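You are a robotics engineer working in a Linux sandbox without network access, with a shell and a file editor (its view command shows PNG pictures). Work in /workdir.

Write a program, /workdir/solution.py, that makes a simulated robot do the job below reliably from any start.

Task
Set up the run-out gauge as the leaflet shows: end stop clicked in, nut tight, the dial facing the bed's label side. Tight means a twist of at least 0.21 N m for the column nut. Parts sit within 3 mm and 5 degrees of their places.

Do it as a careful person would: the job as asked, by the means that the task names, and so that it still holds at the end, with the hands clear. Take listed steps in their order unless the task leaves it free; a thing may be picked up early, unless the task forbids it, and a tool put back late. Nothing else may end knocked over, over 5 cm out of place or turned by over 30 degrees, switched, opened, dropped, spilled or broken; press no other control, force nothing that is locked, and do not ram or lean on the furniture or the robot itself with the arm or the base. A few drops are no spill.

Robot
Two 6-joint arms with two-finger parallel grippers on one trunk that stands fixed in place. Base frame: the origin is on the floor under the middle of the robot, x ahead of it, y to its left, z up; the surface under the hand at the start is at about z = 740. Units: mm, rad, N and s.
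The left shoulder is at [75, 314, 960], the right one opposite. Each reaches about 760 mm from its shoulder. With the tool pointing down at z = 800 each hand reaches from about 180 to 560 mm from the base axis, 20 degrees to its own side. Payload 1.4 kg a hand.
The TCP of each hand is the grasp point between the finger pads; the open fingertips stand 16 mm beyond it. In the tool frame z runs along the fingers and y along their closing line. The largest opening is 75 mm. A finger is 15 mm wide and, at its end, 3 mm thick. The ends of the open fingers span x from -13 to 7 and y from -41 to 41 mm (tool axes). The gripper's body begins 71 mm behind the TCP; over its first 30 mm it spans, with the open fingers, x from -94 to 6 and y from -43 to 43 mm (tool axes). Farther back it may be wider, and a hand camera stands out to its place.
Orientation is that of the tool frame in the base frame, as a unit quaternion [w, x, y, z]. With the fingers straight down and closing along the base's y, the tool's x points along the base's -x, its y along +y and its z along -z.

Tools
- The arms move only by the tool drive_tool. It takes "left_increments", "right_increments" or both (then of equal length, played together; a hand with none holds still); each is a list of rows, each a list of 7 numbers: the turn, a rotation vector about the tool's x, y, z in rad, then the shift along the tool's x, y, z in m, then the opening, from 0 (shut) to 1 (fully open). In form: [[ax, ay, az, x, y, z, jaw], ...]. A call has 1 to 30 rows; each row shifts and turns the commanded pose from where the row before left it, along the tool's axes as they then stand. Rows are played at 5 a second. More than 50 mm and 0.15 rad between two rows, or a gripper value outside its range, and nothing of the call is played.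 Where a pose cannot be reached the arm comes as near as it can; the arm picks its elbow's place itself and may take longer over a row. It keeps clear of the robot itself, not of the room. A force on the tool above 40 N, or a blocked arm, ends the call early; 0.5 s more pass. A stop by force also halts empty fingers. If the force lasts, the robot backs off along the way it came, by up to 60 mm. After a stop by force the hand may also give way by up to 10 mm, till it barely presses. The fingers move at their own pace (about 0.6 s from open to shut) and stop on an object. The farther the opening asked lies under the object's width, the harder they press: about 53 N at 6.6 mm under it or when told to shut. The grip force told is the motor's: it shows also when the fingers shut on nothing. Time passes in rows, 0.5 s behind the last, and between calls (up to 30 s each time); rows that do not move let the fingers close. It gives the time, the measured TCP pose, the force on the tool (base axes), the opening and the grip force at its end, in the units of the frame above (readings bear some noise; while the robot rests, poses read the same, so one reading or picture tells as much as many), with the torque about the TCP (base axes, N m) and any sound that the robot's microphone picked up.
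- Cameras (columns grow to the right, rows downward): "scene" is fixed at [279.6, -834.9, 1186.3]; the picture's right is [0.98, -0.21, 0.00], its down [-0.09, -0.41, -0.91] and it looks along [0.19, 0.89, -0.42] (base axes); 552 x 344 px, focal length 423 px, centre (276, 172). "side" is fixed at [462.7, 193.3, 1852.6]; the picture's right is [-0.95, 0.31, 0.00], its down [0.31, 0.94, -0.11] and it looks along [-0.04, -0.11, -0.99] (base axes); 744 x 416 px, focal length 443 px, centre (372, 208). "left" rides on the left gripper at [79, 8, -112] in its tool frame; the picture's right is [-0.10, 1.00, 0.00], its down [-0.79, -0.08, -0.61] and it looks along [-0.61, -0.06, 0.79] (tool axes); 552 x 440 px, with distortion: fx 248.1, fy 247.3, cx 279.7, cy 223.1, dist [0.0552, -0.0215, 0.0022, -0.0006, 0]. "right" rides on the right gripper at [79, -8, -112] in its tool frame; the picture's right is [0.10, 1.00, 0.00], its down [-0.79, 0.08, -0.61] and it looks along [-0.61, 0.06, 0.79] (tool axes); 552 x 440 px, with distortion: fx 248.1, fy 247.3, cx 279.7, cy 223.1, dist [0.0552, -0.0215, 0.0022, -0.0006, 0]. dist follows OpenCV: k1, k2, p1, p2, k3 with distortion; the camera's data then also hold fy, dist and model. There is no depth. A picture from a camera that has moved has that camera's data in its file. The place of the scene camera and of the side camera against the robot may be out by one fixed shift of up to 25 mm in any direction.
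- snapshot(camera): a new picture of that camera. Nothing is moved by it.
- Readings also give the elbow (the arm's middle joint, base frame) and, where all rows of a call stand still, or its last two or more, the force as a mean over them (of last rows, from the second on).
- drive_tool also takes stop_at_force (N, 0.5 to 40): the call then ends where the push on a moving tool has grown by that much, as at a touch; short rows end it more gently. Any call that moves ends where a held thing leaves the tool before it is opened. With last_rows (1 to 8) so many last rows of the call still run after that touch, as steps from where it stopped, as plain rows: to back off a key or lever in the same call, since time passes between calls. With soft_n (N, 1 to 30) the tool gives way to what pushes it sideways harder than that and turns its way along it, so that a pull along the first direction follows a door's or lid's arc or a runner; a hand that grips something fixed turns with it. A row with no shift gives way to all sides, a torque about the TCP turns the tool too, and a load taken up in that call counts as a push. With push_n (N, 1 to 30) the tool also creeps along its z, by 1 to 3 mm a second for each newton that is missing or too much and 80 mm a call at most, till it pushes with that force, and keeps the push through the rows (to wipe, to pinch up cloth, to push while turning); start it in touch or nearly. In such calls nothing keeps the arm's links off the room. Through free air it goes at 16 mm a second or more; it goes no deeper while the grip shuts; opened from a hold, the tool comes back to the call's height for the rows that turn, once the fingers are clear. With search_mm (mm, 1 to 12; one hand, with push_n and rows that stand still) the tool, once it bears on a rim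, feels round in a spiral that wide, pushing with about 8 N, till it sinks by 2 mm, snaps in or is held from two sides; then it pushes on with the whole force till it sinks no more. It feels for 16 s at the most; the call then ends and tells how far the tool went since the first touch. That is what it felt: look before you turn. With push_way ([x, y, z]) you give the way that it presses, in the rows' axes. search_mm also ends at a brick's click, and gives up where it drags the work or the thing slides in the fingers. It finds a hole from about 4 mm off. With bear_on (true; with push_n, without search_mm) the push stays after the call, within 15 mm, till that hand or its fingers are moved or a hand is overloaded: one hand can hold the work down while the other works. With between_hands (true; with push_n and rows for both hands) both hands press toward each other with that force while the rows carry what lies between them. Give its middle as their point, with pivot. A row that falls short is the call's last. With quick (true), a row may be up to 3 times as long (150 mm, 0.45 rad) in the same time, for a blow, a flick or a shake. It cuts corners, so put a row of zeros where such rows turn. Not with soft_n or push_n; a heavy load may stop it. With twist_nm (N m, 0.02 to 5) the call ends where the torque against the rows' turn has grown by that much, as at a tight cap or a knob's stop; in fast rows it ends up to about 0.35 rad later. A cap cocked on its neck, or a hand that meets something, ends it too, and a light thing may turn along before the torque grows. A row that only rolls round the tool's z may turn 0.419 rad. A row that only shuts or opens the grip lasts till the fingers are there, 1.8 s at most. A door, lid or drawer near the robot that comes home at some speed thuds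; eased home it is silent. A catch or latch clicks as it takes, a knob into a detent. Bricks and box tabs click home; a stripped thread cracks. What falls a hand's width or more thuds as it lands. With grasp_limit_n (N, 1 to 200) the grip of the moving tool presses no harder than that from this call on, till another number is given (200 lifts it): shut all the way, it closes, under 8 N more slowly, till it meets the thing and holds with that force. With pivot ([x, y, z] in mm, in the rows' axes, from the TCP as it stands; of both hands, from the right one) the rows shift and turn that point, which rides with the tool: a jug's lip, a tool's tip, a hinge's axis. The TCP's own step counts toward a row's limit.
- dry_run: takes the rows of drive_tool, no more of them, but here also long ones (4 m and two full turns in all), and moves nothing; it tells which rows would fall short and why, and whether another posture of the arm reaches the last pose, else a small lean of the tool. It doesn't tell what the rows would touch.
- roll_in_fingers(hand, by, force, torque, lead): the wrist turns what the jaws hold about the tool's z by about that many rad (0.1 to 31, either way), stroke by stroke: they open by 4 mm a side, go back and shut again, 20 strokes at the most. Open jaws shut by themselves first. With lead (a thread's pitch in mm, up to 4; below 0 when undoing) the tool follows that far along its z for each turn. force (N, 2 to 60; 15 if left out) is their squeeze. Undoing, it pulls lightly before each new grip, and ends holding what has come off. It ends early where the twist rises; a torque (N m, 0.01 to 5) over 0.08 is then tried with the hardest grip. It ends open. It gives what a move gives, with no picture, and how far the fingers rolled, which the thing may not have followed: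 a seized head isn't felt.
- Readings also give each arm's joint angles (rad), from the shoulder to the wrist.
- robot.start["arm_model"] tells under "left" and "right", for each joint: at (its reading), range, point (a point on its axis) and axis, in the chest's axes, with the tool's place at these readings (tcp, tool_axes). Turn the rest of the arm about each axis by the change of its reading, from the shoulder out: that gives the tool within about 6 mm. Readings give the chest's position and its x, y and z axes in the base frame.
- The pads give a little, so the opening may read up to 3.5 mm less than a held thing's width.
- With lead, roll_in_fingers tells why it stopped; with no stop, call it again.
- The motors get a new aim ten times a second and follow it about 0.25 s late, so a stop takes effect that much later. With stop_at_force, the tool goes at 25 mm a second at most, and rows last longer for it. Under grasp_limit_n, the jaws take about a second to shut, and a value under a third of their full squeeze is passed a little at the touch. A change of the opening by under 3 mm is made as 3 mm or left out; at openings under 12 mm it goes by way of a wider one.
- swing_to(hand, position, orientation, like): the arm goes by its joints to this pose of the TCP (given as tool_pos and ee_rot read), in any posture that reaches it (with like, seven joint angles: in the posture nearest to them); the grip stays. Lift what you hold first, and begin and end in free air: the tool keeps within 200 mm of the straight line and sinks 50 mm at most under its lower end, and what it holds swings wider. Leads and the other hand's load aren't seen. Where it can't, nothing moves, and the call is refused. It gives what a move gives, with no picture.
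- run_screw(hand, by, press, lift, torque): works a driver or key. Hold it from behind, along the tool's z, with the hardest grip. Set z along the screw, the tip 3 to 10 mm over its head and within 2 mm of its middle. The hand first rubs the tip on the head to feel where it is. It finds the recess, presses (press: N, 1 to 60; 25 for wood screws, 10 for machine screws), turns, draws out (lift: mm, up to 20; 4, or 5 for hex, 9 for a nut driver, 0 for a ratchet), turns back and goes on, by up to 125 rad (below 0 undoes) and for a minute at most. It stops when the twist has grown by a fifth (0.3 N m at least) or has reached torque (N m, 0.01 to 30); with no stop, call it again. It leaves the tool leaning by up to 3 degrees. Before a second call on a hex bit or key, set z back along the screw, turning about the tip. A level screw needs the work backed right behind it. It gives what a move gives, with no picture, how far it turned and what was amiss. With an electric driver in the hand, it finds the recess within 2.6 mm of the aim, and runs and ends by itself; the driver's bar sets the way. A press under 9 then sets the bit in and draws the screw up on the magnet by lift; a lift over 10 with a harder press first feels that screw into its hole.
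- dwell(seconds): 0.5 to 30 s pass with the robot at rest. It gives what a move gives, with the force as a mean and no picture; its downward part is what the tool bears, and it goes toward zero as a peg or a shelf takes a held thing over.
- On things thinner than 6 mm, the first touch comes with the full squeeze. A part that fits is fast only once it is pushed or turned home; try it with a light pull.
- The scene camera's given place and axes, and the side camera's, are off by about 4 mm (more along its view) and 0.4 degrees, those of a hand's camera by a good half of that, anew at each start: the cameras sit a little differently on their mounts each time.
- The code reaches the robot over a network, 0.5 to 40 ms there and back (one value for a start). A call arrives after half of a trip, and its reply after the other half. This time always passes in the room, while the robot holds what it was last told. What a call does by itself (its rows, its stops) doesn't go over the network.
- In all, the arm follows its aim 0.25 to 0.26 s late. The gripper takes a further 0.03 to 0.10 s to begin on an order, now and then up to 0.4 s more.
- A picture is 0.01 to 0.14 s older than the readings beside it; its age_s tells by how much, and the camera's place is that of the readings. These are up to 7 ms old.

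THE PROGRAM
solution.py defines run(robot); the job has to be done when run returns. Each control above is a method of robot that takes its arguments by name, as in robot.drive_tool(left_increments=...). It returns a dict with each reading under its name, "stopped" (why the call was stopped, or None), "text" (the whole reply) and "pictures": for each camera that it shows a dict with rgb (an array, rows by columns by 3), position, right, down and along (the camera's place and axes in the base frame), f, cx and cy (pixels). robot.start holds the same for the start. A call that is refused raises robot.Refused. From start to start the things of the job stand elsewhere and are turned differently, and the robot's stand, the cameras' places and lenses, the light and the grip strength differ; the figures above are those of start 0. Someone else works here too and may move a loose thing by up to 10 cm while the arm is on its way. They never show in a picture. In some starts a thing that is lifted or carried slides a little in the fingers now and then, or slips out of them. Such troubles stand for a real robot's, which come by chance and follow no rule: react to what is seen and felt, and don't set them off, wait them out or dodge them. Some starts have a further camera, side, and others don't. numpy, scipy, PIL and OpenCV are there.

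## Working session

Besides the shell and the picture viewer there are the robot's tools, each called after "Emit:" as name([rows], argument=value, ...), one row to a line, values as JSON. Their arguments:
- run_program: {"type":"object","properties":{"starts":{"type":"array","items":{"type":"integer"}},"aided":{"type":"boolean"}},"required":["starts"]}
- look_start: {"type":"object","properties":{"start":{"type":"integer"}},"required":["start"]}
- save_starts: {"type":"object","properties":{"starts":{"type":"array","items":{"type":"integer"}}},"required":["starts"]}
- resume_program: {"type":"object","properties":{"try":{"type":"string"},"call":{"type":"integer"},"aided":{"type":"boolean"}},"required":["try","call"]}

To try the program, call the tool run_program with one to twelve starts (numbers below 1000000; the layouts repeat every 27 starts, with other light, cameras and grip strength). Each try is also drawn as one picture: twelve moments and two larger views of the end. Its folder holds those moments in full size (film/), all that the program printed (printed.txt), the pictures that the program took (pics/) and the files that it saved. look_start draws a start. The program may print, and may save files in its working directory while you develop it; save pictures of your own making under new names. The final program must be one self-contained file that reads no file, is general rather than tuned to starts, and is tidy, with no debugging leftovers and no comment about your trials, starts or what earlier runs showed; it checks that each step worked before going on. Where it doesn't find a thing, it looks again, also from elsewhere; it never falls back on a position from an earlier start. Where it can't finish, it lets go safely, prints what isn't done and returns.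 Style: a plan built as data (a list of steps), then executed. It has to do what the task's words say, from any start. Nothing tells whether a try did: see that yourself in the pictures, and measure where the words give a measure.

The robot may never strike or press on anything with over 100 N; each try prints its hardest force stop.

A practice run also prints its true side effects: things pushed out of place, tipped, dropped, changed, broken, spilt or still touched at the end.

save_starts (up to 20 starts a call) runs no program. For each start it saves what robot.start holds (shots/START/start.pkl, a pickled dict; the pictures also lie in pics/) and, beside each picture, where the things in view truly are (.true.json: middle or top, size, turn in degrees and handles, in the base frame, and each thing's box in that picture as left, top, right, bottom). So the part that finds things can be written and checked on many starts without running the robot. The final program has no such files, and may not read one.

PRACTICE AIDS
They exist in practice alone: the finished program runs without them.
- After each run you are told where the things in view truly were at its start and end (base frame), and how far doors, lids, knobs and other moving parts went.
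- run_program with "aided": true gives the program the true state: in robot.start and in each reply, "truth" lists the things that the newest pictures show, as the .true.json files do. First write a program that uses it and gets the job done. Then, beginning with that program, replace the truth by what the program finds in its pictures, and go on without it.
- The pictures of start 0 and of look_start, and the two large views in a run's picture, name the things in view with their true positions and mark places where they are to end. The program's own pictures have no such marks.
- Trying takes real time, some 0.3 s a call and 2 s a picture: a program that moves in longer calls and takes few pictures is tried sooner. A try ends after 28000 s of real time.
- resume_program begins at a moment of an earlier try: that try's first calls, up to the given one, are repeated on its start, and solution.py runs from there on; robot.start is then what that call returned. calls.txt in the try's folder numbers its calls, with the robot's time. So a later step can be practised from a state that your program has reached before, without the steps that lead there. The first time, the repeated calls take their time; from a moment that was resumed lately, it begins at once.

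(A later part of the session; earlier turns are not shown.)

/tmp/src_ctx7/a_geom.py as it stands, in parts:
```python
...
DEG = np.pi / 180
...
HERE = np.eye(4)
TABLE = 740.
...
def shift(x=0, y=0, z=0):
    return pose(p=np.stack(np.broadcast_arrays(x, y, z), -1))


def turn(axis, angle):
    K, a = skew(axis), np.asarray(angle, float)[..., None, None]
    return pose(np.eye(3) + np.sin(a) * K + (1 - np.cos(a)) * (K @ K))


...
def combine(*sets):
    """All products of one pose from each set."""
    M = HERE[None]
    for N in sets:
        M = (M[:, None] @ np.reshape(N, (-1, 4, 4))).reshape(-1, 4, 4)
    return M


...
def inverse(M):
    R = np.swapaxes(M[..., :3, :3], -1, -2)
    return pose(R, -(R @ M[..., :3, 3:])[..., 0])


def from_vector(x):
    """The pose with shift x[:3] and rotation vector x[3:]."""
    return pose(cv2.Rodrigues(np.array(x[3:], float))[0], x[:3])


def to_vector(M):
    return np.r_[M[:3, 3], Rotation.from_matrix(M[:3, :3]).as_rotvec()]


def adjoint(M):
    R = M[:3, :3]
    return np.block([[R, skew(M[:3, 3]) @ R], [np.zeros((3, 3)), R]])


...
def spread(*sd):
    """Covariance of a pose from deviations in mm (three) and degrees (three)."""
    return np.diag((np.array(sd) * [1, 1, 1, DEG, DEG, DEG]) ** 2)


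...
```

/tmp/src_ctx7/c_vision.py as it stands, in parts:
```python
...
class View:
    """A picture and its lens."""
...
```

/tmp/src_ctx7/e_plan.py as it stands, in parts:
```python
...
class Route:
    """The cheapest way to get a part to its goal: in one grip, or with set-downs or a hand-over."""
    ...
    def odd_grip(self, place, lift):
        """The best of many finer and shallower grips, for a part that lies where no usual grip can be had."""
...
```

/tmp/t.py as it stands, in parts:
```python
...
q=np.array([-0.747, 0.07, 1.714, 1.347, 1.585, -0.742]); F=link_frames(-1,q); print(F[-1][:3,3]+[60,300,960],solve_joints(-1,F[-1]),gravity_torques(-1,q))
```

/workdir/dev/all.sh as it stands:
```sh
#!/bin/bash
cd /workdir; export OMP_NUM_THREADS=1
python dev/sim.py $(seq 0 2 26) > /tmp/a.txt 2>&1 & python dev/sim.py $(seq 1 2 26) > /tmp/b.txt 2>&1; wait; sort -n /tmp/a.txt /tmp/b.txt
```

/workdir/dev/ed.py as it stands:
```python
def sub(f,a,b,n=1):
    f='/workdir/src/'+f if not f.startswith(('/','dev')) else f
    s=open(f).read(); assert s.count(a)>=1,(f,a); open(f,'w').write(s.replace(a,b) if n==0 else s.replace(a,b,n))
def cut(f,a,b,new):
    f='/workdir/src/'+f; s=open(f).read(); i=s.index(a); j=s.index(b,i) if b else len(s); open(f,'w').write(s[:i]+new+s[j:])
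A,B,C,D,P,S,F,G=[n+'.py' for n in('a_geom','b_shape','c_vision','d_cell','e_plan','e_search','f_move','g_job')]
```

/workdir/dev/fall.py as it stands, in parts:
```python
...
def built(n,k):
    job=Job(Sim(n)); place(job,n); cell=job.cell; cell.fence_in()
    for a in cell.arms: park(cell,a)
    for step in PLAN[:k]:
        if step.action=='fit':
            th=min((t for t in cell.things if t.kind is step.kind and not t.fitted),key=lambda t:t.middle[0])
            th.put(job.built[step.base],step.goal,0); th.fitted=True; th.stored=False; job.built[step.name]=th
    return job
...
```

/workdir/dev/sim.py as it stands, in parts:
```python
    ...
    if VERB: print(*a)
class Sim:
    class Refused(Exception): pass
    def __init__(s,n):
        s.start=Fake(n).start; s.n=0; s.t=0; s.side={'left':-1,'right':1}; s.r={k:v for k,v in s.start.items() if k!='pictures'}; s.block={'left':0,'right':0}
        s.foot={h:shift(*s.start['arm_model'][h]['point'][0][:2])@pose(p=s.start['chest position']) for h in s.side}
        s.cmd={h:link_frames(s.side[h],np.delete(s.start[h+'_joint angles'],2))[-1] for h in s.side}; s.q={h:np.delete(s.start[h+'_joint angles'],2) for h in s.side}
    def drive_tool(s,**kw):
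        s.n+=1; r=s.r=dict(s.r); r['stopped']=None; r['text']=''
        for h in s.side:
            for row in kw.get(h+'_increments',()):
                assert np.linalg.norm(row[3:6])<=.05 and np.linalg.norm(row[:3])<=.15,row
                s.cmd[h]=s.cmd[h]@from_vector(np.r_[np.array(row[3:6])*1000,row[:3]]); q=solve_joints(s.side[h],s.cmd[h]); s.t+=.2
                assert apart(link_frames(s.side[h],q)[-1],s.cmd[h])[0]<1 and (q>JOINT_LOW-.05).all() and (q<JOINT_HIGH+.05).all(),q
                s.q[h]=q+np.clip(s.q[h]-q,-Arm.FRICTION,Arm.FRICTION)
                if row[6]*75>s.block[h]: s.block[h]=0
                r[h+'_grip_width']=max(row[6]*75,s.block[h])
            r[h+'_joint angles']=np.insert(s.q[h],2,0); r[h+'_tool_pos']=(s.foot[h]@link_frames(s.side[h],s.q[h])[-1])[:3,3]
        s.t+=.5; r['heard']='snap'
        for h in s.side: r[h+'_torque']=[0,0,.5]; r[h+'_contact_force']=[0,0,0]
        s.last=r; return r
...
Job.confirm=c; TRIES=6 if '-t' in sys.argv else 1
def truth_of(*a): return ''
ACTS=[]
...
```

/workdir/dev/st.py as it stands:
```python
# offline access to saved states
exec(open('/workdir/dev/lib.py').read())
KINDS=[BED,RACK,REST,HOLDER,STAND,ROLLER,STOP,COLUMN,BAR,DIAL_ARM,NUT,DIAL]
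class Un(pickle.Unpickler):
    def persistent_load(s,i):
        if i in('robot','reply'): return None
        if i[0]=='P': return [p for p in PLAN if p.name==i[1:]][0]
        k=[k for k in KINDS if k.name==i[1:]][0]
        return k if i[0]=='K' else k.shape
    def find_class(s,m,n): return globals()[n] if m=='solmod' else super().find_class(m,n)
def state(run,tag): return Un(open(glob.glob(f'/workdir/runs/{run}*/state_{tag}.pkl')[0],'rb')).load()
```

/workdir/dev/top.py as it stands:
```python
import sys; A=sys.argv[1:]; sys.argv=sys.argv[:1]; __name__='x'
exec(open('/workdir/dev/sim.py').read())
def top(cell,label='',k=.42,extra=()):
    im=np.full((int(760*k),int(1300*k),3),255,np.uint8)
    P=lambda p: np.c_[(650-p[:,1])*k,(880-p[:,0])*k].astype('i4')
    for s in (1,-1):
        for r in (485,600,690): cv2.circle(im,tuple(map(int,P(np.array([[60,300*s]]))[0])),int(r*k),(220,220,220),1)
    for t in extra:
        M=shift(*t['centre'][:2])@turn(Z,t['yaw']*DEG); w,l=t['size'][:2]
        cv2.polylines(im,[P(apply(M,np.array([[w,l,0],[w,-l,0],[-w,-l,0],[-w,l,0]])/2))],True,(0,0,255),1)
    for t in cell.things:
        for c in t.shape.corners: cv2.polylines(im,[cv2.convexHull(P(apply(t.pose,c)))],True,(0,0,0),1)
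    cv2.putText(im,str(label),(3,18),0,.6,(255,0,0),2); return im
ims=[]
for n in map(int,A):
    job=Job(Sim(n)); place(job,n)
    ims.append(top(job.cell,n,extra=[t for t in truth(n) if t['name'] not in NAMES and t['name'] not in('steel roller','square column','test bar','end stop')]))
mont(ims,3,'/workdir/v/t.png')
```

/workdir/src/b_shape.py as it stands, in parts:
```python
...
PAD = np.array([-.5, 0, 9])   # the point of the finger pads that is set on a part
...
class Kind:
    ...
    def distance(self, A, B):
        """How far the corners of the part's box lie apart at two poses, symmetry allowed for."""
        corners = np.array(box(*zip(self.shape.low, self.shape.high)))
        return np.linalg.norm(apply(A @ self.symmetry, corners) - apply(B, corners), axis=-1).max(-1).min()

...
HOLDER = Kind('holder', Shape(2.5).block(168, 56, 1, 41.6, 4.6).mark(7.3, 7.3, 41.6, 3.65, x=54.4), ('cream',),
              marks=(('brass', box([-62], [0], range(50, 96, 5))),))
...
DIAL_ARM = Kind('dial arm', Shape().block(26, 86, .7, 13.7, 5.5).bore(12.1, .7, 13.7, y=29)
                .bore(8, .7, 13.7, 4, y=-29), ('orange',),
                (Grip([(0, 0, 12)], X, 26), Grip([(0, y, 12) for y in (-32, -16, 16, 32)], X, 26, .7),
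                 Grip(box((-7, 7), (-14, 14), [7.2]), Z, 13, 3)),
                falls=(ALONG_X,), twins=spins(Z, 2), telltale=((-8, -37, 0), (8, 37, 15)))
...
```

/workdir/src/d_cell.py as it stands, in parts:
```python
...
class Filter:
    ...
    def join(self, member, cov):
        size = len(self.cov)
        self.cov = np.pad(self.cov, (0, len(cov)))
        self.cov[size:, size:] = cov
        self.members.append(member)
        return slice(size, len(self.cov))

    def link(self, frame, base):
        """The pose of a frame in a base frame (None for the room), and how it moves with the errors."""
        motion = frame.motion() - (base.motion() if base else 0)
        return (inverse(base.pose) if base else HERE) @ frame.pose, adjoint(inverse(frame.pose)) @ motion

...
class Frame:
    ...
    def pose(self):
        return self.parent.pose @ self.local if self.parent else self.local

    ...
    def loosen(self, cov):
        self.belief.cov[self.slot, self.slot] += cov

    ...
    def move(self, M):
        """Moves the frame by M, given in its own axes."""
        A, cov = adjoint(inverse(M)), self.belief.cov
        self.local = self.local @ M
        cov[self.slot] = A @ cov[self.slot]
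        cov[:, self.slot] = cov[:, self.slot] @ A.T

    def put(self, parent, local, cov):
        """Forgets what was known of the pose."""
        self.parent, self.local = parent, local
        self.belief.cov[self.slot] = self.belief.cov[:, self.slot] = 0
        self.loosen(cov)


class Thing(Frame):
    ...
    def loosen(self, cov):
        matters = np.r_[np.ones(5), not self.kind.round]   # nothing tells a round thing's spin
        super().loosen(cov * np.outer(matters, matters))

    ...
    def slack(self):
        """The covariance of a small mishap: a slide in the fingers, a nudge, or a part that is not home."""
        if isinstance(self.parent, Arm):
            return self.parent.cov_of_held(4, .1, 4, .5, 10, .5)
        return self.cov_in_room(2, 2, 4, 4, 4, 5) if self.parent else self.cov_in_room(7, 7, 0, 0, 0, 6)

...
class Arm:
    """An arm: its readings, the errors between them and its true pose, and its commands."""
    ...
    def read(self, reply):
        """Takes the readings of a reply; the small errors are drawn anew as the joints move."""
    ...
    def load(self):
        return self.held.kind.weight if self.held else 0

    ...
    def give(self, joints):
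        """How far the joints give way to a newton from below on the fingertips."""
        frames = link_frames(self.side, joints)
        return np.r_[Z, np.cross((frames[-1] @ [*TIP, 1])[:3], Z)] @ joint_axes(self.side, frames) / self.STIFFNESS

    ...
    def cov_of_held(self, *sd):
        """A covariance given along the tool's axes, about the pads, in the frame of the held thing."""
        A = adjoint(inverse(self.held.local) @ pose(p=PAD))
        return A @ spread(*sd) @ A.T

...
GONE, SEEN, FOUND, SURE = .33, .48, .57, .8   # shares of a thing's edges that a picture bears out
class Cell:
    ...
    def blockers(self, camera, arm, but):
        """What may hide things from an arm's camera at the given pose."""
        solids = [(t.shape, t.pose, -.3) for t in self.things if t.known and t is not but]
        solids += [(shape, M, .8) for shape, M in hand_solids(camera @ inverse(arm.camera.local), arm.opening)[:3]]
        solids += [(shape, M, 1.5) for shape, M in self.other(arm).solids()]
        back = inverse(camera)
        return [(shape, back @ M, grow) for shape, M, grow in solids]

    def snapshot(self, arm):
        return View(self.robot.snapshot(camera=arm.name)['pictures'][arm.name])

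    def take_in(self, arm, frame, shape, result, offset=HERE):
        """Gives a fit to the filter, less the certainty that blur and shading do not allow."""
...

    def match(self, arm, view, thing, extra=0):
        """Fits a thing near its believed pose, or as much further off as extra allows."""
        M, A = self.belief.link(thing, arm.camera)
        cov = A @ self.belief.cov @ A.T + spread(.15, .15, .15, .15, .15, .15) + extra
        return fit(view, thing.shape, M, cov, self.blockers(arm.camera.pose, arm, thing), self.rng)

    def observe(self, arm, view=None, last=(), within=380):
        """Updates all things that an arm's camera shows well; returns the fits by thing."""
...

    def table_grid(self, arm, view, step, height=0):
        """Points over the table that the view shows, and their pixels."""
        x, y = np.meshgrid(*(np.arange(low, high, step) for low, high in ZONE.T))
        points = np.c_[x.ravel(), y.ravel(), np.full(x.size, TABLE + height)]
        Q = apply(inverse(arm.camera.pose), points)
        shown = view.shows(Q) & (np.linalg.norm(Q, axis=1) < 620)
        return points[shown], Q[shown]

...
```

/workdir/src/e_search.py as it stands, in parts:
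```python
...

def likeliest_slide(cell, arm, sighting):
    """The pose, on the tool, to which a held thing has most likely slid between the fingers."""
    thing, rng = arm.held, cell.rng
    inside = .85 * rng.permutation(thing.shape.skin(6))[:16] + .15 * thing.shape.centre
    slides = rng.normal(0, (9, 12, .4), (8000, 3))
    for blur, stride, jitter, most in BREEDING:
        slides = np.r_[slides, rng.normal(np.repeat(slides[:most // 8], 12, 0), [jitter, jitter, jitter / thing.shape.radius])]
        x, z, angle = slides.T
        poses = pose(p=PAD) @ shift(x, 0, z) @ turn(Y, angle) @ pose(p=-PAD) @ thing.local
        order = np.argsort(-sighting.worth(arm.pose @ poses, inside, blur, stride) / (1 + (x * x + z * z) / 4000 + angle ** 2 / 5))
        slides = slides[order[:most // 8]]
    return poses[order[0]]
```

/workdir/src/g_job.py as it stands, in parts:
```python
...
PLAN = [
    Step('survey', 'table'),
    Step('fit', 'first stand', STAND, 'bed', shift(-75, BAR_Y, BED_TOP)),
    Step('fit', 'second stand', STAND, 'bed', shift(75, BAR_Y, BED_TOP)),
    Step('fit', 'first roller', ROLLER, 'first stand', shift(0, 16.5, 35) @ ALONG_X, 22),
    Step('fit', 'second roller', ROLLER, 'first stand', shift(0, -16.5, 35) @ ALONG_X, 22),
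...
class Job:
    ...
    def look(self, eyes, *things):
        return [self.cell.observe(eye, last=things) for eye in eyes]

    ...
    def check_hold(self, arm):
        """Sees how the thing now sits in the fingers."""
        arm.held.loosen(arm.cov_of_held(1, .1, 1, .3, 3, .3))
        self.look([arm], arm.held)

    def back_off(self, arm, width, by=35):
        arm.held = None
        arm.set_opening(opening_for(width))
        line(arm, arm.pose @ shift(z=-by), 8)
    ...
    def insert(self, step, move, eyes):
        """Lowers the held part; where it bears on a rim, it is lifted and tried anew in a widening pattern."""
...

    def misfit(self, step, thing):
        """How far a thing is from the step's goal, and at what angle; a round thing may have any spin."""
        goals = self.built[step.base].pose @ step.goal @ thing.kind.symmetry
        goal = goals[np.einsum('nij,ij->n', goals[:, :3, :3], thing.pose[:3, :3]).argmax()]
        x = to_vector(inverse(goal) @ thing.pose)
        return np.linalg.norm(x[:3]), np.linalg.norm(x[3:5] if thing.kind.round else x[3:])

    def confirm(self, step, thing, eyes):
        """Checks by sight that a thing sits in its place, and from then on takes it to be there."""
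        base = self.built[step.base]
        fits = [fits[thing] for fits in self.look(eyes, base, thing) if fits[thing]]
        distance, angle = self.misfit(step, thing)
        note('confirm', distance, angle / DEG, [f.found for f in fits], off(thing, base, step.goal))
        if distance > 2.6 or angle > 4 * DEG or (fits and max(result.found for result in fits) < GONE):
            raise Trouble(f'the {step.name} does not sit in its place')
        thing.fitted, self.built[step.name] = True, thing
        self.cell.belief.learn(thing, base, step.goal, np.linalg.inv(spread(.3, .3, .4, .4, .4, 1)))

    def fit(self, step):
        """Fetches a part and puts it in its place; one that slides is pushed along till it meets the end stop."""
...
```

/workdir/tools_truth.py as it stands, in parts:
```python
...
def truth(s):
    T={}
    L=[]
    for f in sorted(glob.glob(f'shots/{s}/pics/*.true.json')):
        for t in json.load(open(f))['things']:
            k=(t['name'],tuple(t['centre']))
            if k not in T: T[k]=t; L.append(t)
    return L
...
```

```bash
cd /workdir && export OMP_NUM_THREADS=1 && python - <<'E'
import sys; sys.path.insert(0,'/workdir/dev')
from ed import *
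cut(S,'\n\ndef likeliest_slide',None,'')
sub(D,'''    def match(self, arm, view, thing, extra=0):
        """Fits a thing near its believed pose, or as much further off as extra allows."""
        M, A = self.belief.link(thing, arm.camera)
        cov = A @ self.belief.cov @ A.T + spread(.15, .15, .15, .15, .15, .15) + extra
        return fit(view, thing.shape, M, cov, self.blockers(arm.camera.pose, arm, thing), self.rng)
''','''    def match(self, arm, view, thing, extra=0, moved=HERE):
        """Fits a thing near its believed pose, or as much further off as extra allows."""
        M, A = self.belief.link(thing, arm.camera)
        cov = A @ self.belief.cov @ A.T + spread(.15, .15, .15, .15, .15, .15) + extra
        return fit(view, thing.shape, M @ moved, cov, self.blockers(arm.camera.pose, arm, thing), self.rng)

    def find_in_fingers(self, arm, view, least):
        """Looks for a held thing wherever it can have slid to; it has to fit better there than least."""
        thing, best = arm.held, None
        slides = combine(pose(p=PAD), shift((-10, 0, 10)), shift(z=(-4, 6, 16, 26)), turn(Y, np.arange(-2, 3) * .33))
        for moved in inverse(thing.local) @ slides @ pose(p=-PAD) @ thing.local:
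            A = adjoint(inverse(moved))
            result = self.match(arm, view, thing, A @ thing.slack() @ A.T, moved)
            worth = result and result.shown > .3 and result.found - thing.kind.distance(HERE, moved) / 600
            if worth and worth > least:
                least, best = worth, result
        if best:
            note('slid in the fingers', thing.kind.distance(thing.pose, arm.camera.pose @ best.pose), least)
            thing.put(arm, arm.camera.local @ best.pose, 0)
            thing.loosen(thing.slack() + spread(.5, .5, .5, 1, 1, 1))
            self.take_in(arm, thing, thing.shape, best)
''')
sub(G,'''        arm.held.loosen(arm.cov_of_held(1, .1, 1, .3, 3, .3))
        self.look([arm], arm.held)
''','''        arm.held.loosen(arm.cov_of_held(1, .1, 1, .3, 3, .3))
        view = self.cell.snapshot(arm)
        result = self.cell.observe(arm, view, [arm.held])[arm.held]
        if result and result.found < .68:
            self.cell.find_in_fingers(arm, view, max(result.found + .12, FOUND))
''')
E
cat > dev/v6.py <<'E'
exec(open('/workdir/dev/st.py').read())
import io
N=[]
def note(*a): N.append(a[0][:4])
rng=np.random.default_rng(1); move=int(sys.argv[2]); tot=0
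for f in sys.argv[1]:
  for run,n,h,pic,blob in pickle.load(open(f'/tmp/held{f}.pkl','rb')):
    job=Un(io.BytesIO(blob)).load(); cell=job.cell; arm=cell.arms[h=='right']; th=arm.held; view=View(pic); true=th.local; N.clear(); tot+=1
    cell.snapshot=lambda a:view; f0=cell.match(arm,view,th)
    if f!='c' and move: th.move(inverse(true)@pose(p=PAD)@shift(rng.normal(0,6),0,-rng.uniform(-3,18))@turn(Y,rng.normal(0,.25))@pose(p=-PAD)@true)
    d0=th.kind.distance(th.local,true); t0=time.time(); job.check_hold(arm); d=th.kind.distance(th.local,true); f1=cell.match(arm,view,th)
    if d>5 or f=='c': print(run[-2:],n,th.kind.name,'true %.2f moved %.0f -> err %.1f sup %.2f'%(f0.found,d0,d,f1.found if f1 else 0),'%.1fs'%(time.time()-t0),N)
print(tot)
E
(python dev/v6.py cab 1 > /tmp/a.txt & python dev/v6.py ab 0 > /tmp/b.txt; wait); cat /tmp/a.txt /tmp/b.txt
```

```text
87 64 roller stand true 0.83 moved 0 -> err 0.1 sup 0.82 0.1s []
87 88 roller stand true 0.43 moved 0 -> err 22.6 sup 0.87 1.2s ['slid']
87 90 roller stand true 0.41 moved 0 -> err 29.9 sup 0.72 1.1s ['slid']
87 98 roller stand true 0.43 moved 0 -> err 29.7 sup 0.85 1.2s ['slid']
87 107 roller stand true 0.41 moved 0 -> err 30.4 sup 0.86 1.2s ['slid']
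87 113 roller stand true 0.46 moved 0 -> err 30.7 sup 0.87 1.1s ['slid']
87 119 roller stand true 0.38 moved 0 -> err 30.4 sup 0.83 1.1s ['slid']
45 324 test bar true 0.85 moved 25 -> err 25.3 sup 0.81 0.1s []
45 326 test bar true 0.86 moved 37 -> err 33.1 sup 0.76 0.1s []
45 431 column nut true 0.80 moved 14 -> err 6.2 sup 0.81 0.1s []
44 262 column true 0.54 moved 21 -> err 21.4 sup 0.24 1.0s []
44 292 test bar true 0.79 moved 10 -> err 12.0 sup 0.82 0.1s []
44 294 test bar true 0.87 moved 72 -> err 74.7 sup 0.73 0.1s []
28 95 roller true 0.78 moved 8 -> err 6.1 sup 0.51 0.8s []
28 289 test bar true 0.77 moved 11 -> err 13.5 sup 0.78 0.1s []
28 291 test bar true 0.90 moved 35 -> err 32.3 sup 0.90 0.1s []
86 339 test bar true 0.96 moved 78 -> err 67.2 sup 0.94 0.1s []
86 342 test bar true 0.84 moved 27 -> err 16.1 sup 0.85 0.1s []
86 635 dial true 0.82 moved 22 -> err 8.7 sup 0.72 0.1s ['wide']
77 243 end stop true 0.82 moved 15 -> err 5.4 sup 0.80 0.1s []
77 378 test bar true 0.72 moved 10 -> err 49.1 sup 0.56 0.9s ['slid']
77 400 test bar true 0.80 moved 28 -> err 22.2 sup 0.85 0.1s []
77 403 test bar true 0.91 moved 32 -> err 20.3 sup 0.90 0.1s []
77 681 dial true 0.53 moved 19 -> err 31.1 sup 0.81 0.1s ['wide']
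75 339 column true 0.64 moved 20 -> err 5.2 sup 0.75 1.3s ['slid']
75 372 column true 0.72 moved 26 -> err 6.2 sup 0.71 0.2s ['wide']
75 401 test bar true 0.77 moved 29 -> err 27.1 sup 0.82 0.1s []
75 403 test bar true 0.86 moved 34 -> err 29.5 sup 0.85 0.1s []
75 827 dial true 0.69 moved 30 -> err 11.7 sup 0.68 1.4s []
121
77 684 dial true 0.53 moved 0 -> err 7.8 sup 0.57 0.1s []
114
```

```bash
cd /workdir && export OMP_NUM_THREADS=1 && python - <<'E'
import sys; sys.path.insert(0,'/workdir/dev')
from ed import *
cut(D,'    def find_in_fingers','    def table_grid','''    def match_wider(self, arm, view, thing, result):
        """A better fit for a thing that may have had a small mishap, or else the given one."""
        wider = self.match(arm, view, thing, thing.slack())
        if (wider and wider.found > max(result.found + .1, FOUND) and wider.shown > .7 * result.shown
                and wider.surprise < 2.5 + 5 * (wider.found - result.found)):
            note('wider', thing.kind.name, result.found, wider.found, wider.surprise)
            thing.loosen(thing.slack())
            return wider
        return result

    def match_slid(self, arm, view, thing, result):
        """A better fit for a held thing wherever it can have slid to between the fingers, or else the given one."""
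        least, best = max(result.found + .12, FOUND), result
        slides = combine(pose(p=PAD), shift((-10, 0, 10)), shift(z=(-4, 6, 16, 26)), turn(Y, np.arange(-2, 3) * .33))
        for moved in inverse(thing.local) @ slides @ pose(p=-PAD) @ thing.local:
            A = adjoint(inverse(moved))
            trial = self.match(arm, view, thing, A @ thing.slack() @ A.T, moved)
            if trial and trial.shown > max(.6 * result.shown, .3):
                if (worth := trial.found - thing.kind.distance(HERE, moved) / 600) > least:
                    least, best = worth, trial
        if best is not result:
            note('slid in the fingers', thing.kind.distance(thing.pose, arm.camera.pose @ best.pose), result.found, least)
            thing.move(inverse(thing.pose) @ arm.camera.pose @ best.pose)
            thing.loosen(thing.slack() + spread(.5, .5, .5, 1, 1, 1))
        return best

    def observe(self, arm, view=None, last=(), within=380):
        """Updates all things that an arm's camera shows well; returns the fits by thing."""
        view, fits, eye = view or self.snapshot(arm), {}, arm.camera.pose[:3, 3]
        far = {t: np.linalg.norm(t.middle - eye) for t in self.things if t.known}
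        for thing in sorted(far, key=lambda t: (t in last, far[t] / t.shape.radius)):
            if thing in last or far[thing] < min(within, 14 * thing.shape.radius) + thing.shape.radius:
                result = self.match(arm, view, thing)
                if result and thing in last and thing.free and result.found < SURE:
                    result = self.match_wider(arm, view, thing, result)
                    if isinstance(thing.parent, Arm) and result.found < FOUND + .05:
                        result = self.match_slid(arm, view, thing, result)
                fits[thing] = result
                if result and result.found > SEEN and (result.shown > .3 or thing in last):
                    self.take_in(arm, thing, thing.shape, result)
                    thing.score = max(thing.score, result.found * (result.shown > .7))
        return fits

''')
sub(G,'''        view = self.cell.snapshot(arm)
        result = self.cell.observe(arm, view, [arm.held])[arm.held]
        if result and result.found < .68:
            self.cell.find_in_fingers(arm, view, max(result.found + .12, FOUND))
''','''        self.look([arm], arm.held)
''')
cut(G,'    def misfit','    def confirm','''    def misfit(self, step, thing):
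        """How far a thing is from the step's goal, where it has room to be, and at what angle."""
        base = self.built[step.base].pose
        goals = base @ step.goal @ thing.kind.symmetry
        goal = goals[np.einsum('nij,ij->n', goals[:, :3, :3], thing.pose[:3, :3]).argmax()]
        x, y, z = (thing.pose - goal)[:3, 3] @ base[:3, :3]
        if step.slide:
            x, z = max(x, 0), z / 2
        angles = to_vector(inverse(goal) @ thing.pose)[3:5 if thing.kind.round else 6]
        return np.linalg.norm([x, y, max(z, 0)]), np.linalg.norm(angles)

''')
E
(python dev/v6.py cab 1 > /tmp/a.txt & python dev/v6.py ab 0 > /tmp/b.txt; wait); cat /tmp/a.txt /tmp/b.txt | grep -v "bar"
```

```text
87 64 roller stand true 0.83 moved 0 -> err 0.1 sup 0.82 0.1s []
87 88 roller stand true 0.43 moved 0 -> err 22.6 sup 0.87 1.3s ['slid']
87 90 roller stand true 0.41 moved 0 -> err 30.2 sup 0.83 1.2s ['slid']
87 98 roller stand true 0.43 moved 0 -> err 29.7 sup 0.84 1.3s ['slid']
87 107 roller stand true 0.41 moved 0 -> err 30.4 sup 0.86 1.3s ['slid']
87 113 roller stand true 0.46 moved 0 -> err 30.8 sup 0.87 1.2s ['slid']
87 119 roller stand true 0.38 moved 0 -> err 30.4 sup 0.84 1.2s ['slid']
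45 431 column nut true 0.80 moved 14 -> err 6.2 sup 0.81 0.1s []
44 262 column true 0.54 moved 21 -> err 21.4 sup 0.24 1.1s []
28 95 roller true 0.78 moved 8 -> err 6.1 sup 0.52 0.8s []
86 635 dial true 0.82 moved 22 -> err 8.7 sup 0.72 0.1s ['wide']
77 243 end stop true 0.82 moved 15 -> err 5.4 sup 0.80 0.1s []
77 466 column nut true 0.85 moved 28 -> err 9.6 sup 0.62 0.1s ['wide']
77 681 dial true 0.53 moved 19 -> err 31.1 sup 0.81 0.1s ['wide']
75 372 column true 0.72 moved 26 -> err 6.2 sup 0.71 0.2s ['wide']
75 827 dial true 0.69 moved 30 -> err 11.7 sup 0.68 0.1s []
121
77 684 dial true 0.53 moved 0 -> err 7.8 sup 0.57 0.2s []
114
```

```bash
cd /workdir && python - <<'E'
import sys; sys.path.insert(0,'/workdir/dev')
from ed import *
sub('dev/sim.py',"def truth_of(*a)","""_h=Job.hold; PR=np.random.default_rng(int(time.time()))
def h(s,arm,thing,tool,width):
    _h(s,arm,thing,tool,width)
    if '-p' in sys.argv: thing.local=pose(p=PAD)@from_vector(PR.normal(0,[1,.2,1,1*DEG,1.5*DEG,1*DEG]))@pose(p=-PAD)@thing.local
Job.hold=h
def truth_of(*a)""")
E
(time dev/all.sh) 2>&1 | cut -c1-220
```

```text
                                                                                                                                                                                                                            
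                                                                                                                                                                                                                            
                                     ~~~~~~^^^^^^
                                     ~~~~~~^^^^^^
              ^^^^^^^^^^^^^^^^^^^^^^^^
              ^^^^^^^^^^^^^^^^^^^^^^^^
              ~~~~~~~~~~^^^^^^^^^^^^^^^^^
              ~~~~~~~~~~^^^^^^^^^^^^^^^^^
           ~~~~~~~~~~~~~~~~~~~~~~~~~~^^^^^^
           ~~~~~~~~~~~~~~~~~~~~~~~~~~^^^^^^
    ACTS.append({'pick':' '+th.kind.name.split()[-1][:4]+'%d:'%m.width,'hover':'>'}.get(name,'['+name+(' '+th.kind.name if m.thing else '')+']')+m.arm.name[0].upper()+('%.0f'%(np.arccos(-T[2,2])/DEG) if T is not None els
    ACTS.append({'pick':' '+th.kind.name.split()[-1][:4]+'%d:'%m.width,'hover':'>'}.get(name,'['+name+(' '+th.kind.name if m.thing else '')+']')+m.arm.name[0].upper()+('%.0f'%(np.arccos(-T[2,2])/DEG) if T is not None els
    eyes = self.hover(step, move)
    eyes = self.hover(step, move)
    follow_way(arm, way)
    follow_way(arm, way)
    for step in PLAN: bad=step.name; job.do(step)
    for step in PLAN: bad=step.name; job.do(step)
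    return getattr(self, step.action)(step)
    return getattr(self, step.action)(step)
    self.read(self.cell.robot.swing_to(hand=self.name, position=position, orientation=orientation, like=like))
    self.read(self.cell.robot.swing_to(hand=self.name, position=position, orientation=orientation, like=like))
    self.reset()
    self.reset()
    stopped = arm.follow(np.vstack(legs))['stopped']
    stopped = arm.follow(np.vstack(legs))['stopped']
    travel(cell, arm, tool(step.depth + 14))
    travel(cell, arm, tool(step.depth + 14))
    ~~~~~~^^^^^^^^^^^^^^^^^^^^^^^^^^^^^^^^^^
    ~~~~~~^^^^^^^^^^^^^^^^^^^^^^^^^^^^^^^^^^
    ~~~~~~~~~~^^
    ~~~~~~~~~~^^
    ~~~~~~~~~~^^^^^^^^^^
    ~~~~~~~~~~^^^^^^^^^^
  File "/workdir/dev/sim.py", line 52, in g
  File "/workdir/dev/sim.py", line 52, in g
  File "/workdir/dev/sim.py", line 82, in <module>
  File "/workdir/dev/sim.py", line 82, in <module>
  File "/workdir/src/d_cell.py", line 237, in follow
  File "/workdir/src/d_cell.py", line 237, in follow
  File "/workdir/src/d_cell.py", line 249, in reset
  File "/workdir/src/d_cell.py", line 249, in reset
  File "/workdir/src/f_move.py", line 15, in travel
  File "/workdir/src/f_move.py", line 15, in travel
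  File "/workdir/src/f_move.py", line 20, in follow_way
  File "/workdir/src/f_move.py", line 20, in follow_way
  File "/workdir/src/g_job.py", line 329, in hover
  File "/workdir/src/g_job.py", line 329, in hover
  File "/workdir/src/g_job.py", line 401, in fit
  File "/workdir/src/g_job.py", line 401, in fit
  File "/workdir/src/g_job.py", line 488, in do
  File "/workdir/src/g_job.py", line 488, in do
0 ok 24s  stop15:R45>R45 colu19:R45>R45 bar9:L8>L17 arm26:L30>L30 nut28:R38>R37 dial55:R8[hand_over]L>L23
AttributeError: 'Sim' object has no attribute 'swing_to'
AttributeError: 'Sim' object has no attribute 'swing_to'
Traceback (most recent call last):
Traceback (most recent call last):
1 dial: the dial does not go in ['fit', 'insert'] 19s  stop15:R30>R30 colu19:R30>R30 bar9:R8>R17 arm26:R30>R30 nut28:R30>R30 dial55:R30[hand_over]L>L41
2 dial: no free way for the right hand ['fit', 'fetch', 'g', 'pick', 'take', 'approach', 'travel'] 20s  stop15:R23>R22 colu19:R23>R22 bar9:R8>R17 arm26:R15>R15 nut28:R23>R22 dial55:R30[set_down]R dial55:R22
3 ok 13s  stop15:R38>R37 colu19:R38>R37 bar9:L0>L15 arm26:L15>L15 nut28:L15>L15 dial55:R0>R90
5 ok 26s  stop15:R30>R30 colu19:L45>L45 bar9:L0>L15 arm26:R22[set_down]R arm26:L15>L15 nut28:L15>L15 dial55:R8[hand_over]L>L42
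7 ok 12s  stop15:R38>R37 colu19:R30>R30 bar9:R8>R17 arm26:R23>R22 nut28:R30>R30 dial55:R15>R75

real	1m18.360s
user	2m4.912s
sys	0m2.315s
```

```bash
cd /workdir && python - <<'E'
import sys; sys.path.insert(0,'/workdir/dev')
from ed import *
sub('dev/sim.py',"                s.q[h]=q+np.clip","                a=ARMS[h]; q=q-a.load*a.give(q)\n                s.q[h]=q+np.clip")
sub('dev/sim.py',"class Sim:","ARMS={}; _rd=Arm.read\ndef rd(s,r): ARMS[s.name]=s; _rd(s,r)\nArm.read=rd\nclass Sim:")
E
cat > dev/all.sh <<'E'
#!/bin/bash
cd /workdir; export OMP_NUM_THREADS=1
python dev/sim.py $(seq 0 2 26) $@ > /tmp/a.txt 2>/tmp/a.err & python dev/sim.py $(seq 1 2 26) $@ > /tmp/b.txt 2>/tmp/b.err; wait; sort -n /tmp/a.txt /tmp/b.txt | sed 's/hand_over/ho/g; s/set_down/sd/g' | cut -c1-260; tail -qn 3 /tmp/a.err /tmp/b.err
E
dev/all.sh
```

```text
0 ok 23s  stop15:R45>R45 colu19:R45>R45 bar9:L8>L17 arm26:L30>L30 nut28:R38>R37 dial55:R8[ho]L>L23
1 ok 19s  stop15:R30>R30 colu19:R30>R30 bar9:R8>R17 arm26:R30>R30 nut28:R30>R30 dial55:R38[ho]L>L40
2 dial: no free way for the right hand ['fit', 'fetch', 'g', 'pick', 'take', 'approach', 'travel'] 20s  stop15:R23>R22 colu19:R23>R22 bar9:R8>R17 arm26:R15>R15 nut28:R23>R22 dial55:R30[sd]R dial55:R22
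3 ok 13s  stop15:R38>R37 colu19:R38>R38 bar9:L0>L15 arm26:L15>L15 nut28:L15>L15 dial55:R0>R90
4 ok 23s  stop15:R52>R52 colu19:R52>R52 bar9:L15>L21 arm26:R45>R45 nut28:L38>L37 dial55:R38[ho]L>L30
5 ok 26s  stop15:R30>R30 colu19:L45>L45 bar9:L0>L15 arm26:R22[sd]R arm26:L15>L15 nut28:L15>L15 dial55:R8[ho]L>L42
6 ok 22s  stop15:R30>R30 colu19:R23>R23 bar9:L8>L17 arm26:R7>R7 nut28:R38>R37 dial55:R22[ho]L>L22
7 ok 13s  stop15:R38>R37 colu19:R30>R30 bar9:R8>R17 arm26:R23>R22 nut28:R30>R30 dial55:R15>R75
8 ok 21s  stop15:R45>R45 colu19:R38>R38 bar9:L8>L17 arm26:R38>R37 nut28:R38>R37 dial55:R23[ho]L>L22
9 ok 26s  stop15:R52>R52 colu19:R52>R52 bar9:L8>L31 arm26:R45>R45 nut28:R45>R45[nudge holder]R dial55:R48[sd]R dial55:L22>L67
10 ok 29s  stop15:R30>R30 colu19:R30>R30 bar9:R8>R17[nudge dial arm]R arm26:R23>R22 nut28:R30>R30 dial55:R22>R67
11 ok 18s  stop15:R38>R37 colu19:R30>R30 bar9:L0>L15 arm26:R30>R30 nut28:R38>R37 dial55:R38[ho]L>L22
12 ok 14s  stop15:L52>L52 colu19:R60>R60 bar9:L8>L17 arm26:L45>L45 nut28:R0[sd]R nut28:L38>L37 dial55:R0>R90
13 ok 21s  stop15:L30>L30 colu19:L45>L45 bar9:L0>L15[nudge dial arm]R arm26:R45>R45 nut28:R45>R45 dial55:R22>R68
14 ok 24s  stop15:R45>R45 colu19:R30>R30 bar9:R15>R21 arm26:R0[sd]R arm26:R22>R22 nut28:R30>R30 dial55:R8[sd]R dial55:R22>R67
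15 ok 43s  stop15:R38>R37 colu19:R38>R37 bar9:L8>L17[nudge holder]R[nudge dial arm]R arm26:R52>R52 nut28:L23>L22 dial55:R7[sd]R dial55:R22>R67
16 ok 12s  stop15:R45>R45 colu19:R30>R30 bar9:L0>L15 arm26:R30>R30 nut28:R30>R30 dial55:R22>R67
17 ok 40s  stop15:R23>R22 colu19:R15>R15 bar9:R8>R17[nudge dial arm]L arm26:L38>L37 nut28:R15>R15 dial55:R23[ho]L>L37
18 ok 22s  stop15:R30>R30 colu19:R38>R37 bar9:L8>L17[nudge dial arm]R arm26:R38[sd]R arm26:L23>L22 nut28:L23>L22 dial55:R22>R73
19 ok 24s  stop15:R23>R22 colu19:R23>R22 bar9:R0>R15 arm26:R15>R15 nut28:R15>R15 dial55:R0[ho]L>L22
20 ok 16s  stop15:R38>R37 colu19:R30>R30 bar9:L8>L17 arm26:R0[sd]R arm26:R30>R30 nut28:R38>R37 dial55:R22>R67
21 ok 13s  stop15:L45>L45 colu19:R52>R52 bar9:L0>L15 arm26:L15>L15 nut28:L45>L45 dial55:R22>R68
22 ok 20s  stop15:R45>R45 colu19:R38>R38 bar9:R8>R17 arm26:R30>R30 nut28:R30>R30 dial55:R15[ho]L>L53
23 ok 23s  stop15:R23>R22 colu19:R38>R37 bar9:L15>L15 arm26:L0>L0 nut28:L0>L0 dial55:R22[ho]L>L22
24 ok 17s  stop15:R45>R45 colu19:R38>R37 bar9:L8>L17 arm26:R38>R38 nut28:R38>R38 dial55:R30>R67
25 ok 15s  stop15:R45>R45 colu19:R38>R37 bar9:L0>L15 arm26:R0[sd]R arm26:L15>L15 nut28:L23>L22 dial55:R38>R52
26 ok 12s  stop15:R30>R30 colu19:R23>R22 bar9:L0>L15 arm26:R15>R15 nut28:R15>R15 dial55:R22>R67
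```

```bash
cd /workdir && export OMP_NUM_THREADS=1 && python dev/top.py 10 13 15 17 18 9 && cat dev/why.py && python dev/sim.py 2 -t
```

```text
import sys; A=sys.argv[1:]; sys.argv=sys.argv[:1]; __name__='x'
exec(open('/workdir/dev/sim.py').read())
def parts(cell,arm,balls,ignore):
    out={t.kind.name:gaps(balls,[(t.shape,t.pose)])[0] for t in cell.things if t not in ignore}
    h=balls[...,2]-TABLE; o=(balls[...,:2]@cell.fence[:,:2].T+cell.fence[:,2]).max(-1)
    out['table']=(h-balls[...,3]).min(); out['fence']=(np.maximum(75+h/4-o,h-310)-balls[...,3]).min(); out['other']=gaps(balls,cell.other(arm).solids())[0]
    out['trunk']=gaps(balls,[(TRUNK,HERE)]+[(POST,a.foot) for a in cell.arms])[0]
    return ' '.join('%s %.0f'%kv for kv in sorted(out.items(),key=lambda kv:kv[1])[:2])
_fw=find_way; LAST=[]
def find_way(cell,arm,tool):
    w=_fw(cell,arm,tool)
    if w is None: LAST[:]=[arm,tool]
    return w
def wayballs(arm,joints):
    frames=[arm.base@F for F in link_frames(arm.side,joints)]
    b={'hand':placed(hand_balls(round(arm.opening)),frames[-1]),**{k:placed(skin_balls(LINKS[k],40,8),frames[k]) for k in (2,3)}}
    if arm.held: b['held']=placed(skin_balls(arm.held.shape,8,0),frames[-1]@arm.held.local)
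    return b
TRIES=1
for n in map(int,A):
    job=Job(Sim(n)); place(job,n); cell=job.cell
    try:
        for step in PLAN: job.do(step)
        print(n,'ok')
    except Trouble as e:
        print('---',n,step.name,e)
        if 'free way' in str(e):
            arm,tool=LAST; print('tilt',np.arccos(-tool[2,2])/DEG,'strain',arm.strain(tool),arm.solve(tool),'from',arm.joints)
            for q in (arm.joints,arm.solve(tool)): print({k:parts(cell,arm,b,[arm.held]) for k,b in wayballs(arm,q[None]).items()})
            continue
        th=[t for t in cell.things if t.kind is step.kind and not t.fitted][0]; k=th.kind
        route=Route(cell,th,job.built[step.base].pose@step.goal,step.depth)
        for arm in cell.arms:
            T=combine(th.pose,k.symmetry,k.tools); W=np.tile(k.widths,len(k.symmetry)); ok=np.isfinite(arm.strain(T))&(T[:,2,2]<-.5)
            st=route.stance(arm,th.pose@k.symmetry,k.tools,k.widths,5)
            print(arm.name,'reachable',ok.sum(),'stance',np.isfinite(st).sum(),'fit',np.isfinite(route.to_go[arm]).sum(),route.to_go[arm].min())
            R=[(clearance(cell,arm,placed(hand_balls(opening_for(w)),t[None]),[th])[0],t,w) for t,w in zip(T[ok],W[ok])]
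            for c,t,w in sorted(R,key=lambda r:-r[0])[:4]: print('   tilt %.0f w %.0f'%(np.arccos(-t[2,2])/DEG,w),parts(cell,arm,placed(hand_balls(opening_for(w)),t[None]),[th]),'up',arm.strain(shift(z=20)@t),'back',arm.strain(t@shift(z=-50)))
        route.add_stations(); print('stations',len(route.stations),np.isfinite(route.from_station).sum() if len(route.stations) else 0)
fit the dial: no free way for the right hand; trying again
fit the dial: no free way for the right hand; trying again
2 ok 31s  stop15:R23>R22 colu19:R23>R22 bar9:R8>R17 arm26:R15>R15 nut28:R23>R22 dial55:R30[set_down]R dial55:R22 dial55:R22 dial55:R22>R69
```

View /workdir/v/t.png

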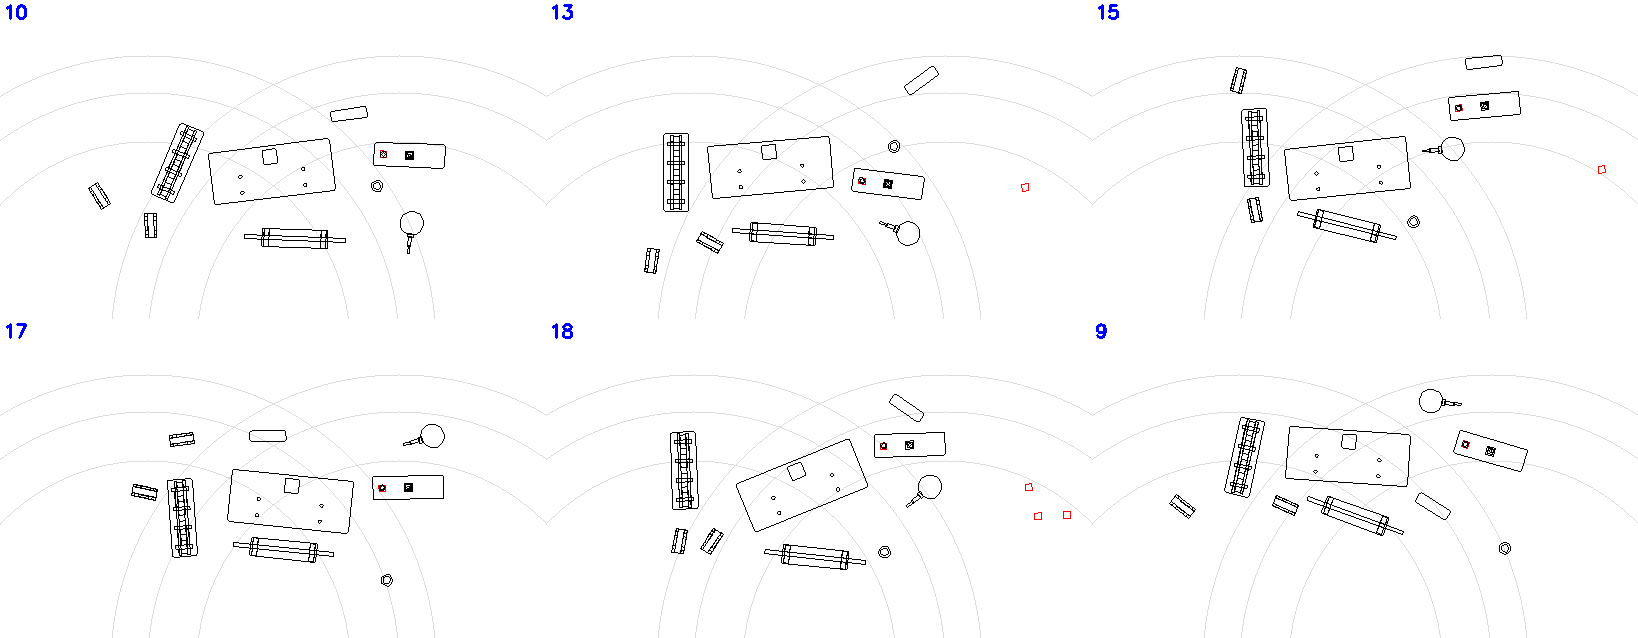

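```bash
cd /workdir && export OMP_NUM_THREADS=1 && cat > dev/v7.py <<'E'
exec(open('/workdir/dev/st.py').read())
job=state('031_start96',11); cell=job.cell; step=PLAN[11]
th=[t for t in cell.things if t.kind is DIAL_ARM][0]; ho=[t for t in cell.things if t.kind is HOLDER][0]
print(th.middle,ho.middle)
route=Route(cell,th,job.built['column'].pose@step.goal,step.depth); home=ho.local
for d in eval(sys.argv[1]):
  ho.local=shift(*d)@home; print('holder',d)
  for x in (750,730,710,690,670):
    print(x,' | '.join(''.join((lambda c:'.' if np.isinf(c) else str(min(9,int(c))))(route.odd_grip(shift(x,y,TABLE)@turn(Z,a*DEG),5).cost) for a in range(-60,61,15)) for y in (-190,-220,-250,-280,-310)),flush=True)
E
(python dev/v7.py "[(-38,0)]" > /tmp/a.txt & python dev/v7.py "[(0,-38)]" > /tmp/b.txt; wait); cat /tmp/a.txt /tmp/b.txt
```

```text
[ 697.37 -337.61  746.5 ] [ 589.13 -334.37  761.1 ]
holder (-38, 0)
750 ......... | ......... | ......... | ......... | .........
730 ......... | ......... | ........5 | ........3 | ........3
710 ......... | ........6 | ........3 | ........2 | .......92
690 3.......7 | 2.......3 | 2.......2 | 2......42 | 3......32
670 23......3 | 23......2 | 23.....52 | 24.....32 | 27.....32
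[ 697.37 -337.61  746.5 ] [ 589.13 -334.37  761.1 ]
holder (0, -38)
750 ......... | ......... | ......... | ......... | .........
730 ......... | ......... | ........5 | ........3 | ........3
710 ......... | ........6 | ........3 | ........3 | ........3
690 2.......7 | 2.......3 | 2.......2 | 2......43 | ........3
670 23......3 | 23......2 | 24.....52 | 2......33 | 7......93
```

```bash
cd /workdir && export OMP_NUM_THREADS=1 && cat > dev/v8.py <<'E'
exec(open('/workdir/dev/st.py').read())
for d in sorted(sum((glob.glob(f'runs/{a}*') for a in sys.argv[1:]),[])):
    run=d.split('/')[1]; n=int(run.split('start')[1]); tb=[t for t in truth(n%27) if t['name']=='gauge bed'][0]
    ks=sorted(int(f.split('_')[-1][:-4]) for f in glob.glob(d+'/state_*.pkl'))
    for k in (1,ks[len(ks)//2],ks[-1]):
        job=state(run,k); M=job.built['bed'].pose
        print(n,k,'bed',np.round(M[:3,3]-[*tb['centre'][:2],740]),'%.1f'%(np.arctan2(M[1,0],M[0,0])/DEG-tb['yaw']),'tilt',np.round(M[2,:2]/DEG,1),*[str(np.round(a.errors[a.FOOT][:5]/[1,1,1,DEG,DEG],1))+' J1 %.1f'%(a.errors[0]/DEG) for a in job.cell.arms])
E
python dev/v8.py 031
```

```text
73 1 bed [-9. -2. -0.] -0.1 tilt [-0. -0.] [-0.7 -3.4 -1.9 -0.1 -0.5] J1 0.7 [ 1.4  3.  -2.4 -0.1 -1.1] J1 0.6
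73 7 bed [-6.  9.  0.] -0.0 tilt [-0.  -0.1] [ 1.7  6.9 -1.9 -0.1 -0.7] J1 0.6 [ 6.7 11.4 -0.8 -0.1 -1.2] J1 0.9
73 12 bed [-7. 13.  0.] 0.6 tilt [-0.  -0.1] [-2.7  6.8 -2.2 -0.1 -0.7] J1 0.0 [ 7.  12.1 -0.3 -0.1 -1.1] J1 1.4
75 1 bed [ 8. -1. -0.] 0.0 tilt [-0.  -0.1] [ 1.1  0.5 -1.7  0.  -1.3] J1 -0.0 [ 0.8 -0.9  0.2 -0.3 -0.9] J1 -0.0
75 8 bed [-8. 15.  0.] 1.4 tilt [-0.  -0.2] [-18.9   7.2   2.3  -0.   -1.6] J1 -1.3 [-5.2  3.4  2.2  0.  -1. ] J1 1.4
75 15 bed [-7.  9.  0.] 1.5 tilt [-0.1 -0.1] [-18.2   0.6   1.8   0.   -1.5] J1 -1.4 [-3.9 -2.3  2.2  0.  -1. ] J1 1.4
76 1 bed [ 9. -0. -0.] 0.4 tilt [ 0. -0.] [ 2.2 -1.4  0.9  0.2 -1. ] J1 -1.0 [-5.4 -0.9  8.8 -0.2 -0.3] J1 -0.3
76 6 bed [ 4. 14.  0.] 2.0 tilt [-0.  -0.2] [-10.7  -0.9   1.4   0.1  -1.1] J1 -2.4 [ 0.4 -5.8  2.8 -0.1 -0.2] J1 2.1
76 10 bed [ 4. 14.  0.] 2.3 tilt [-0.  -0.2] [-12.3  -3.    1.8   0.1  -1.1] J1 -2.7 [ 2.7 -7.8  2.6 -0.  -0.2] J1 2.4
77 1 bed [-1. -2. -0.] 0.1 tilt [ 0.  -0.1] [-2.3 -0.8  2.   0.1 -0.7] J1 0.7 [ 5.7  0.1  4.  -0.2 -0.1] J1 -0.2
77 8 bed [ -5. -13.  -0.] 0.2 tilt [ 0.1 -0.2] [ -7.4 -11.7   1.6  -0.   -0.9] J1 0.8 [  0.6 -12.7   0.4  -0.   -0.7] J1 -0.2
77 15 bed [-15.  -0.  -0.] 1.4 tilt [ 0.1 -0.2] [-19.1  -6.2   2.3  -0.   -0.8] J1 -0.5 [ 1.4 -5.6 -0.1  0.  -0.7] J1 0.9
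86 1 bed [-0. -1. -0.] 0.2 tilt [ 0.1 -0.1] [-2.9 -1.5  1.9 -0.1 -1. ] J1 0.6 [-0.8  1.1 -0.9  0.  -0.6] J1 0.3
86 8 bed [ 3. -3.  0.] 0.2 tilt [ 0.1 -0.2] [ 0.5 -3.7  0.5 -0.2 -1.2] J1 0.7 [ 2.3 -0.6  0.9 -0.1 -0.7] J1 0.2
86 15 bed [ 2. -4.  0.] -0.0 tilt [ 0.  -0.3] [-0.3 -3.3  0.9 -0.2 -1.1] J1 0.8 [-1.2 -0.6  1.1  0.  -1. ] J1 0.0
87 1 bed [-11.   1.  -0.] -0.2 tilt [ 0.  -0.1] [-10.    1.2   2.4   0.   -0.8] J1 0.5 [ 9.2  1.5 -6.5 -0.1  0. ] J1 -0.5
87 2 bed [-4. -1. -0.] -0.5 tilt [-0.1 -0.2] [-1.1  2.2  2.  -0.2 -1. ] J1 1.0 [13.3  1.4 -2.  -0.2  0. ] J1 -1.0
87 2 bed [-4. -1. -0.] -0.5 tilt [-0.1 -0.2] [-1.1  2.2  2.  -0.2 -1. ] J1 1.0 [13.3  1.4 -2.  -0.2  0. ] J1 -1.0
90 1 bed [  4. -11.  -0.] -0.3 tilt [-0. -0.] [-3.1 -8.7  0.5  0.  -0.7] J1 1.0 [-1.3 -5.9 -1.8 -0.1 -0.4] J1 -0.8
90 8 bed [ -2. -11.  -0.] -0.2 tilt [ 0.  -0.3] [-9.8 -9.9  0.9 -0.1 -0.7] J1 1.1 [-6.8 -9.4 -0.3  0.  -0.4] J1 -0.4
90 15 bed [-3. -9. -0.] 0.1 tilt [ 0.  -0.3] [-12.   -9.8   1.   -0.1  -0.7] J1 0.7 [-7.  -8.9  0.9 -0.  -0.4] J1 -0.2
96 1 bed [-15.  -1.  -0.] -0.5 tilt [-0. -0.] [-1.   0.6 -2.5  0.2 -0.9] J1 0.3 [ 1.3 -2.1 -4.4 -0.  -0.4] J1 0.1
96 6 bed [-20. -43.  -0.] -3.5 tilt [-0.1 -0.1] [  7.  -20.7  -0.6  -0.   -1.5] J1 3.3 [-18.7 -22.8  -3.4   0.1  -0.6] J1 -2.9
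96 11 bed [-17. -41.   0.] -3.3 tilt [-0.1 -0.1] [  9.2 -19.4  -0.5   0.1  -1.3] J1 3.1 [-16.2 -21.4  -2.5   0.1  -0.5] J1 -2.7
```

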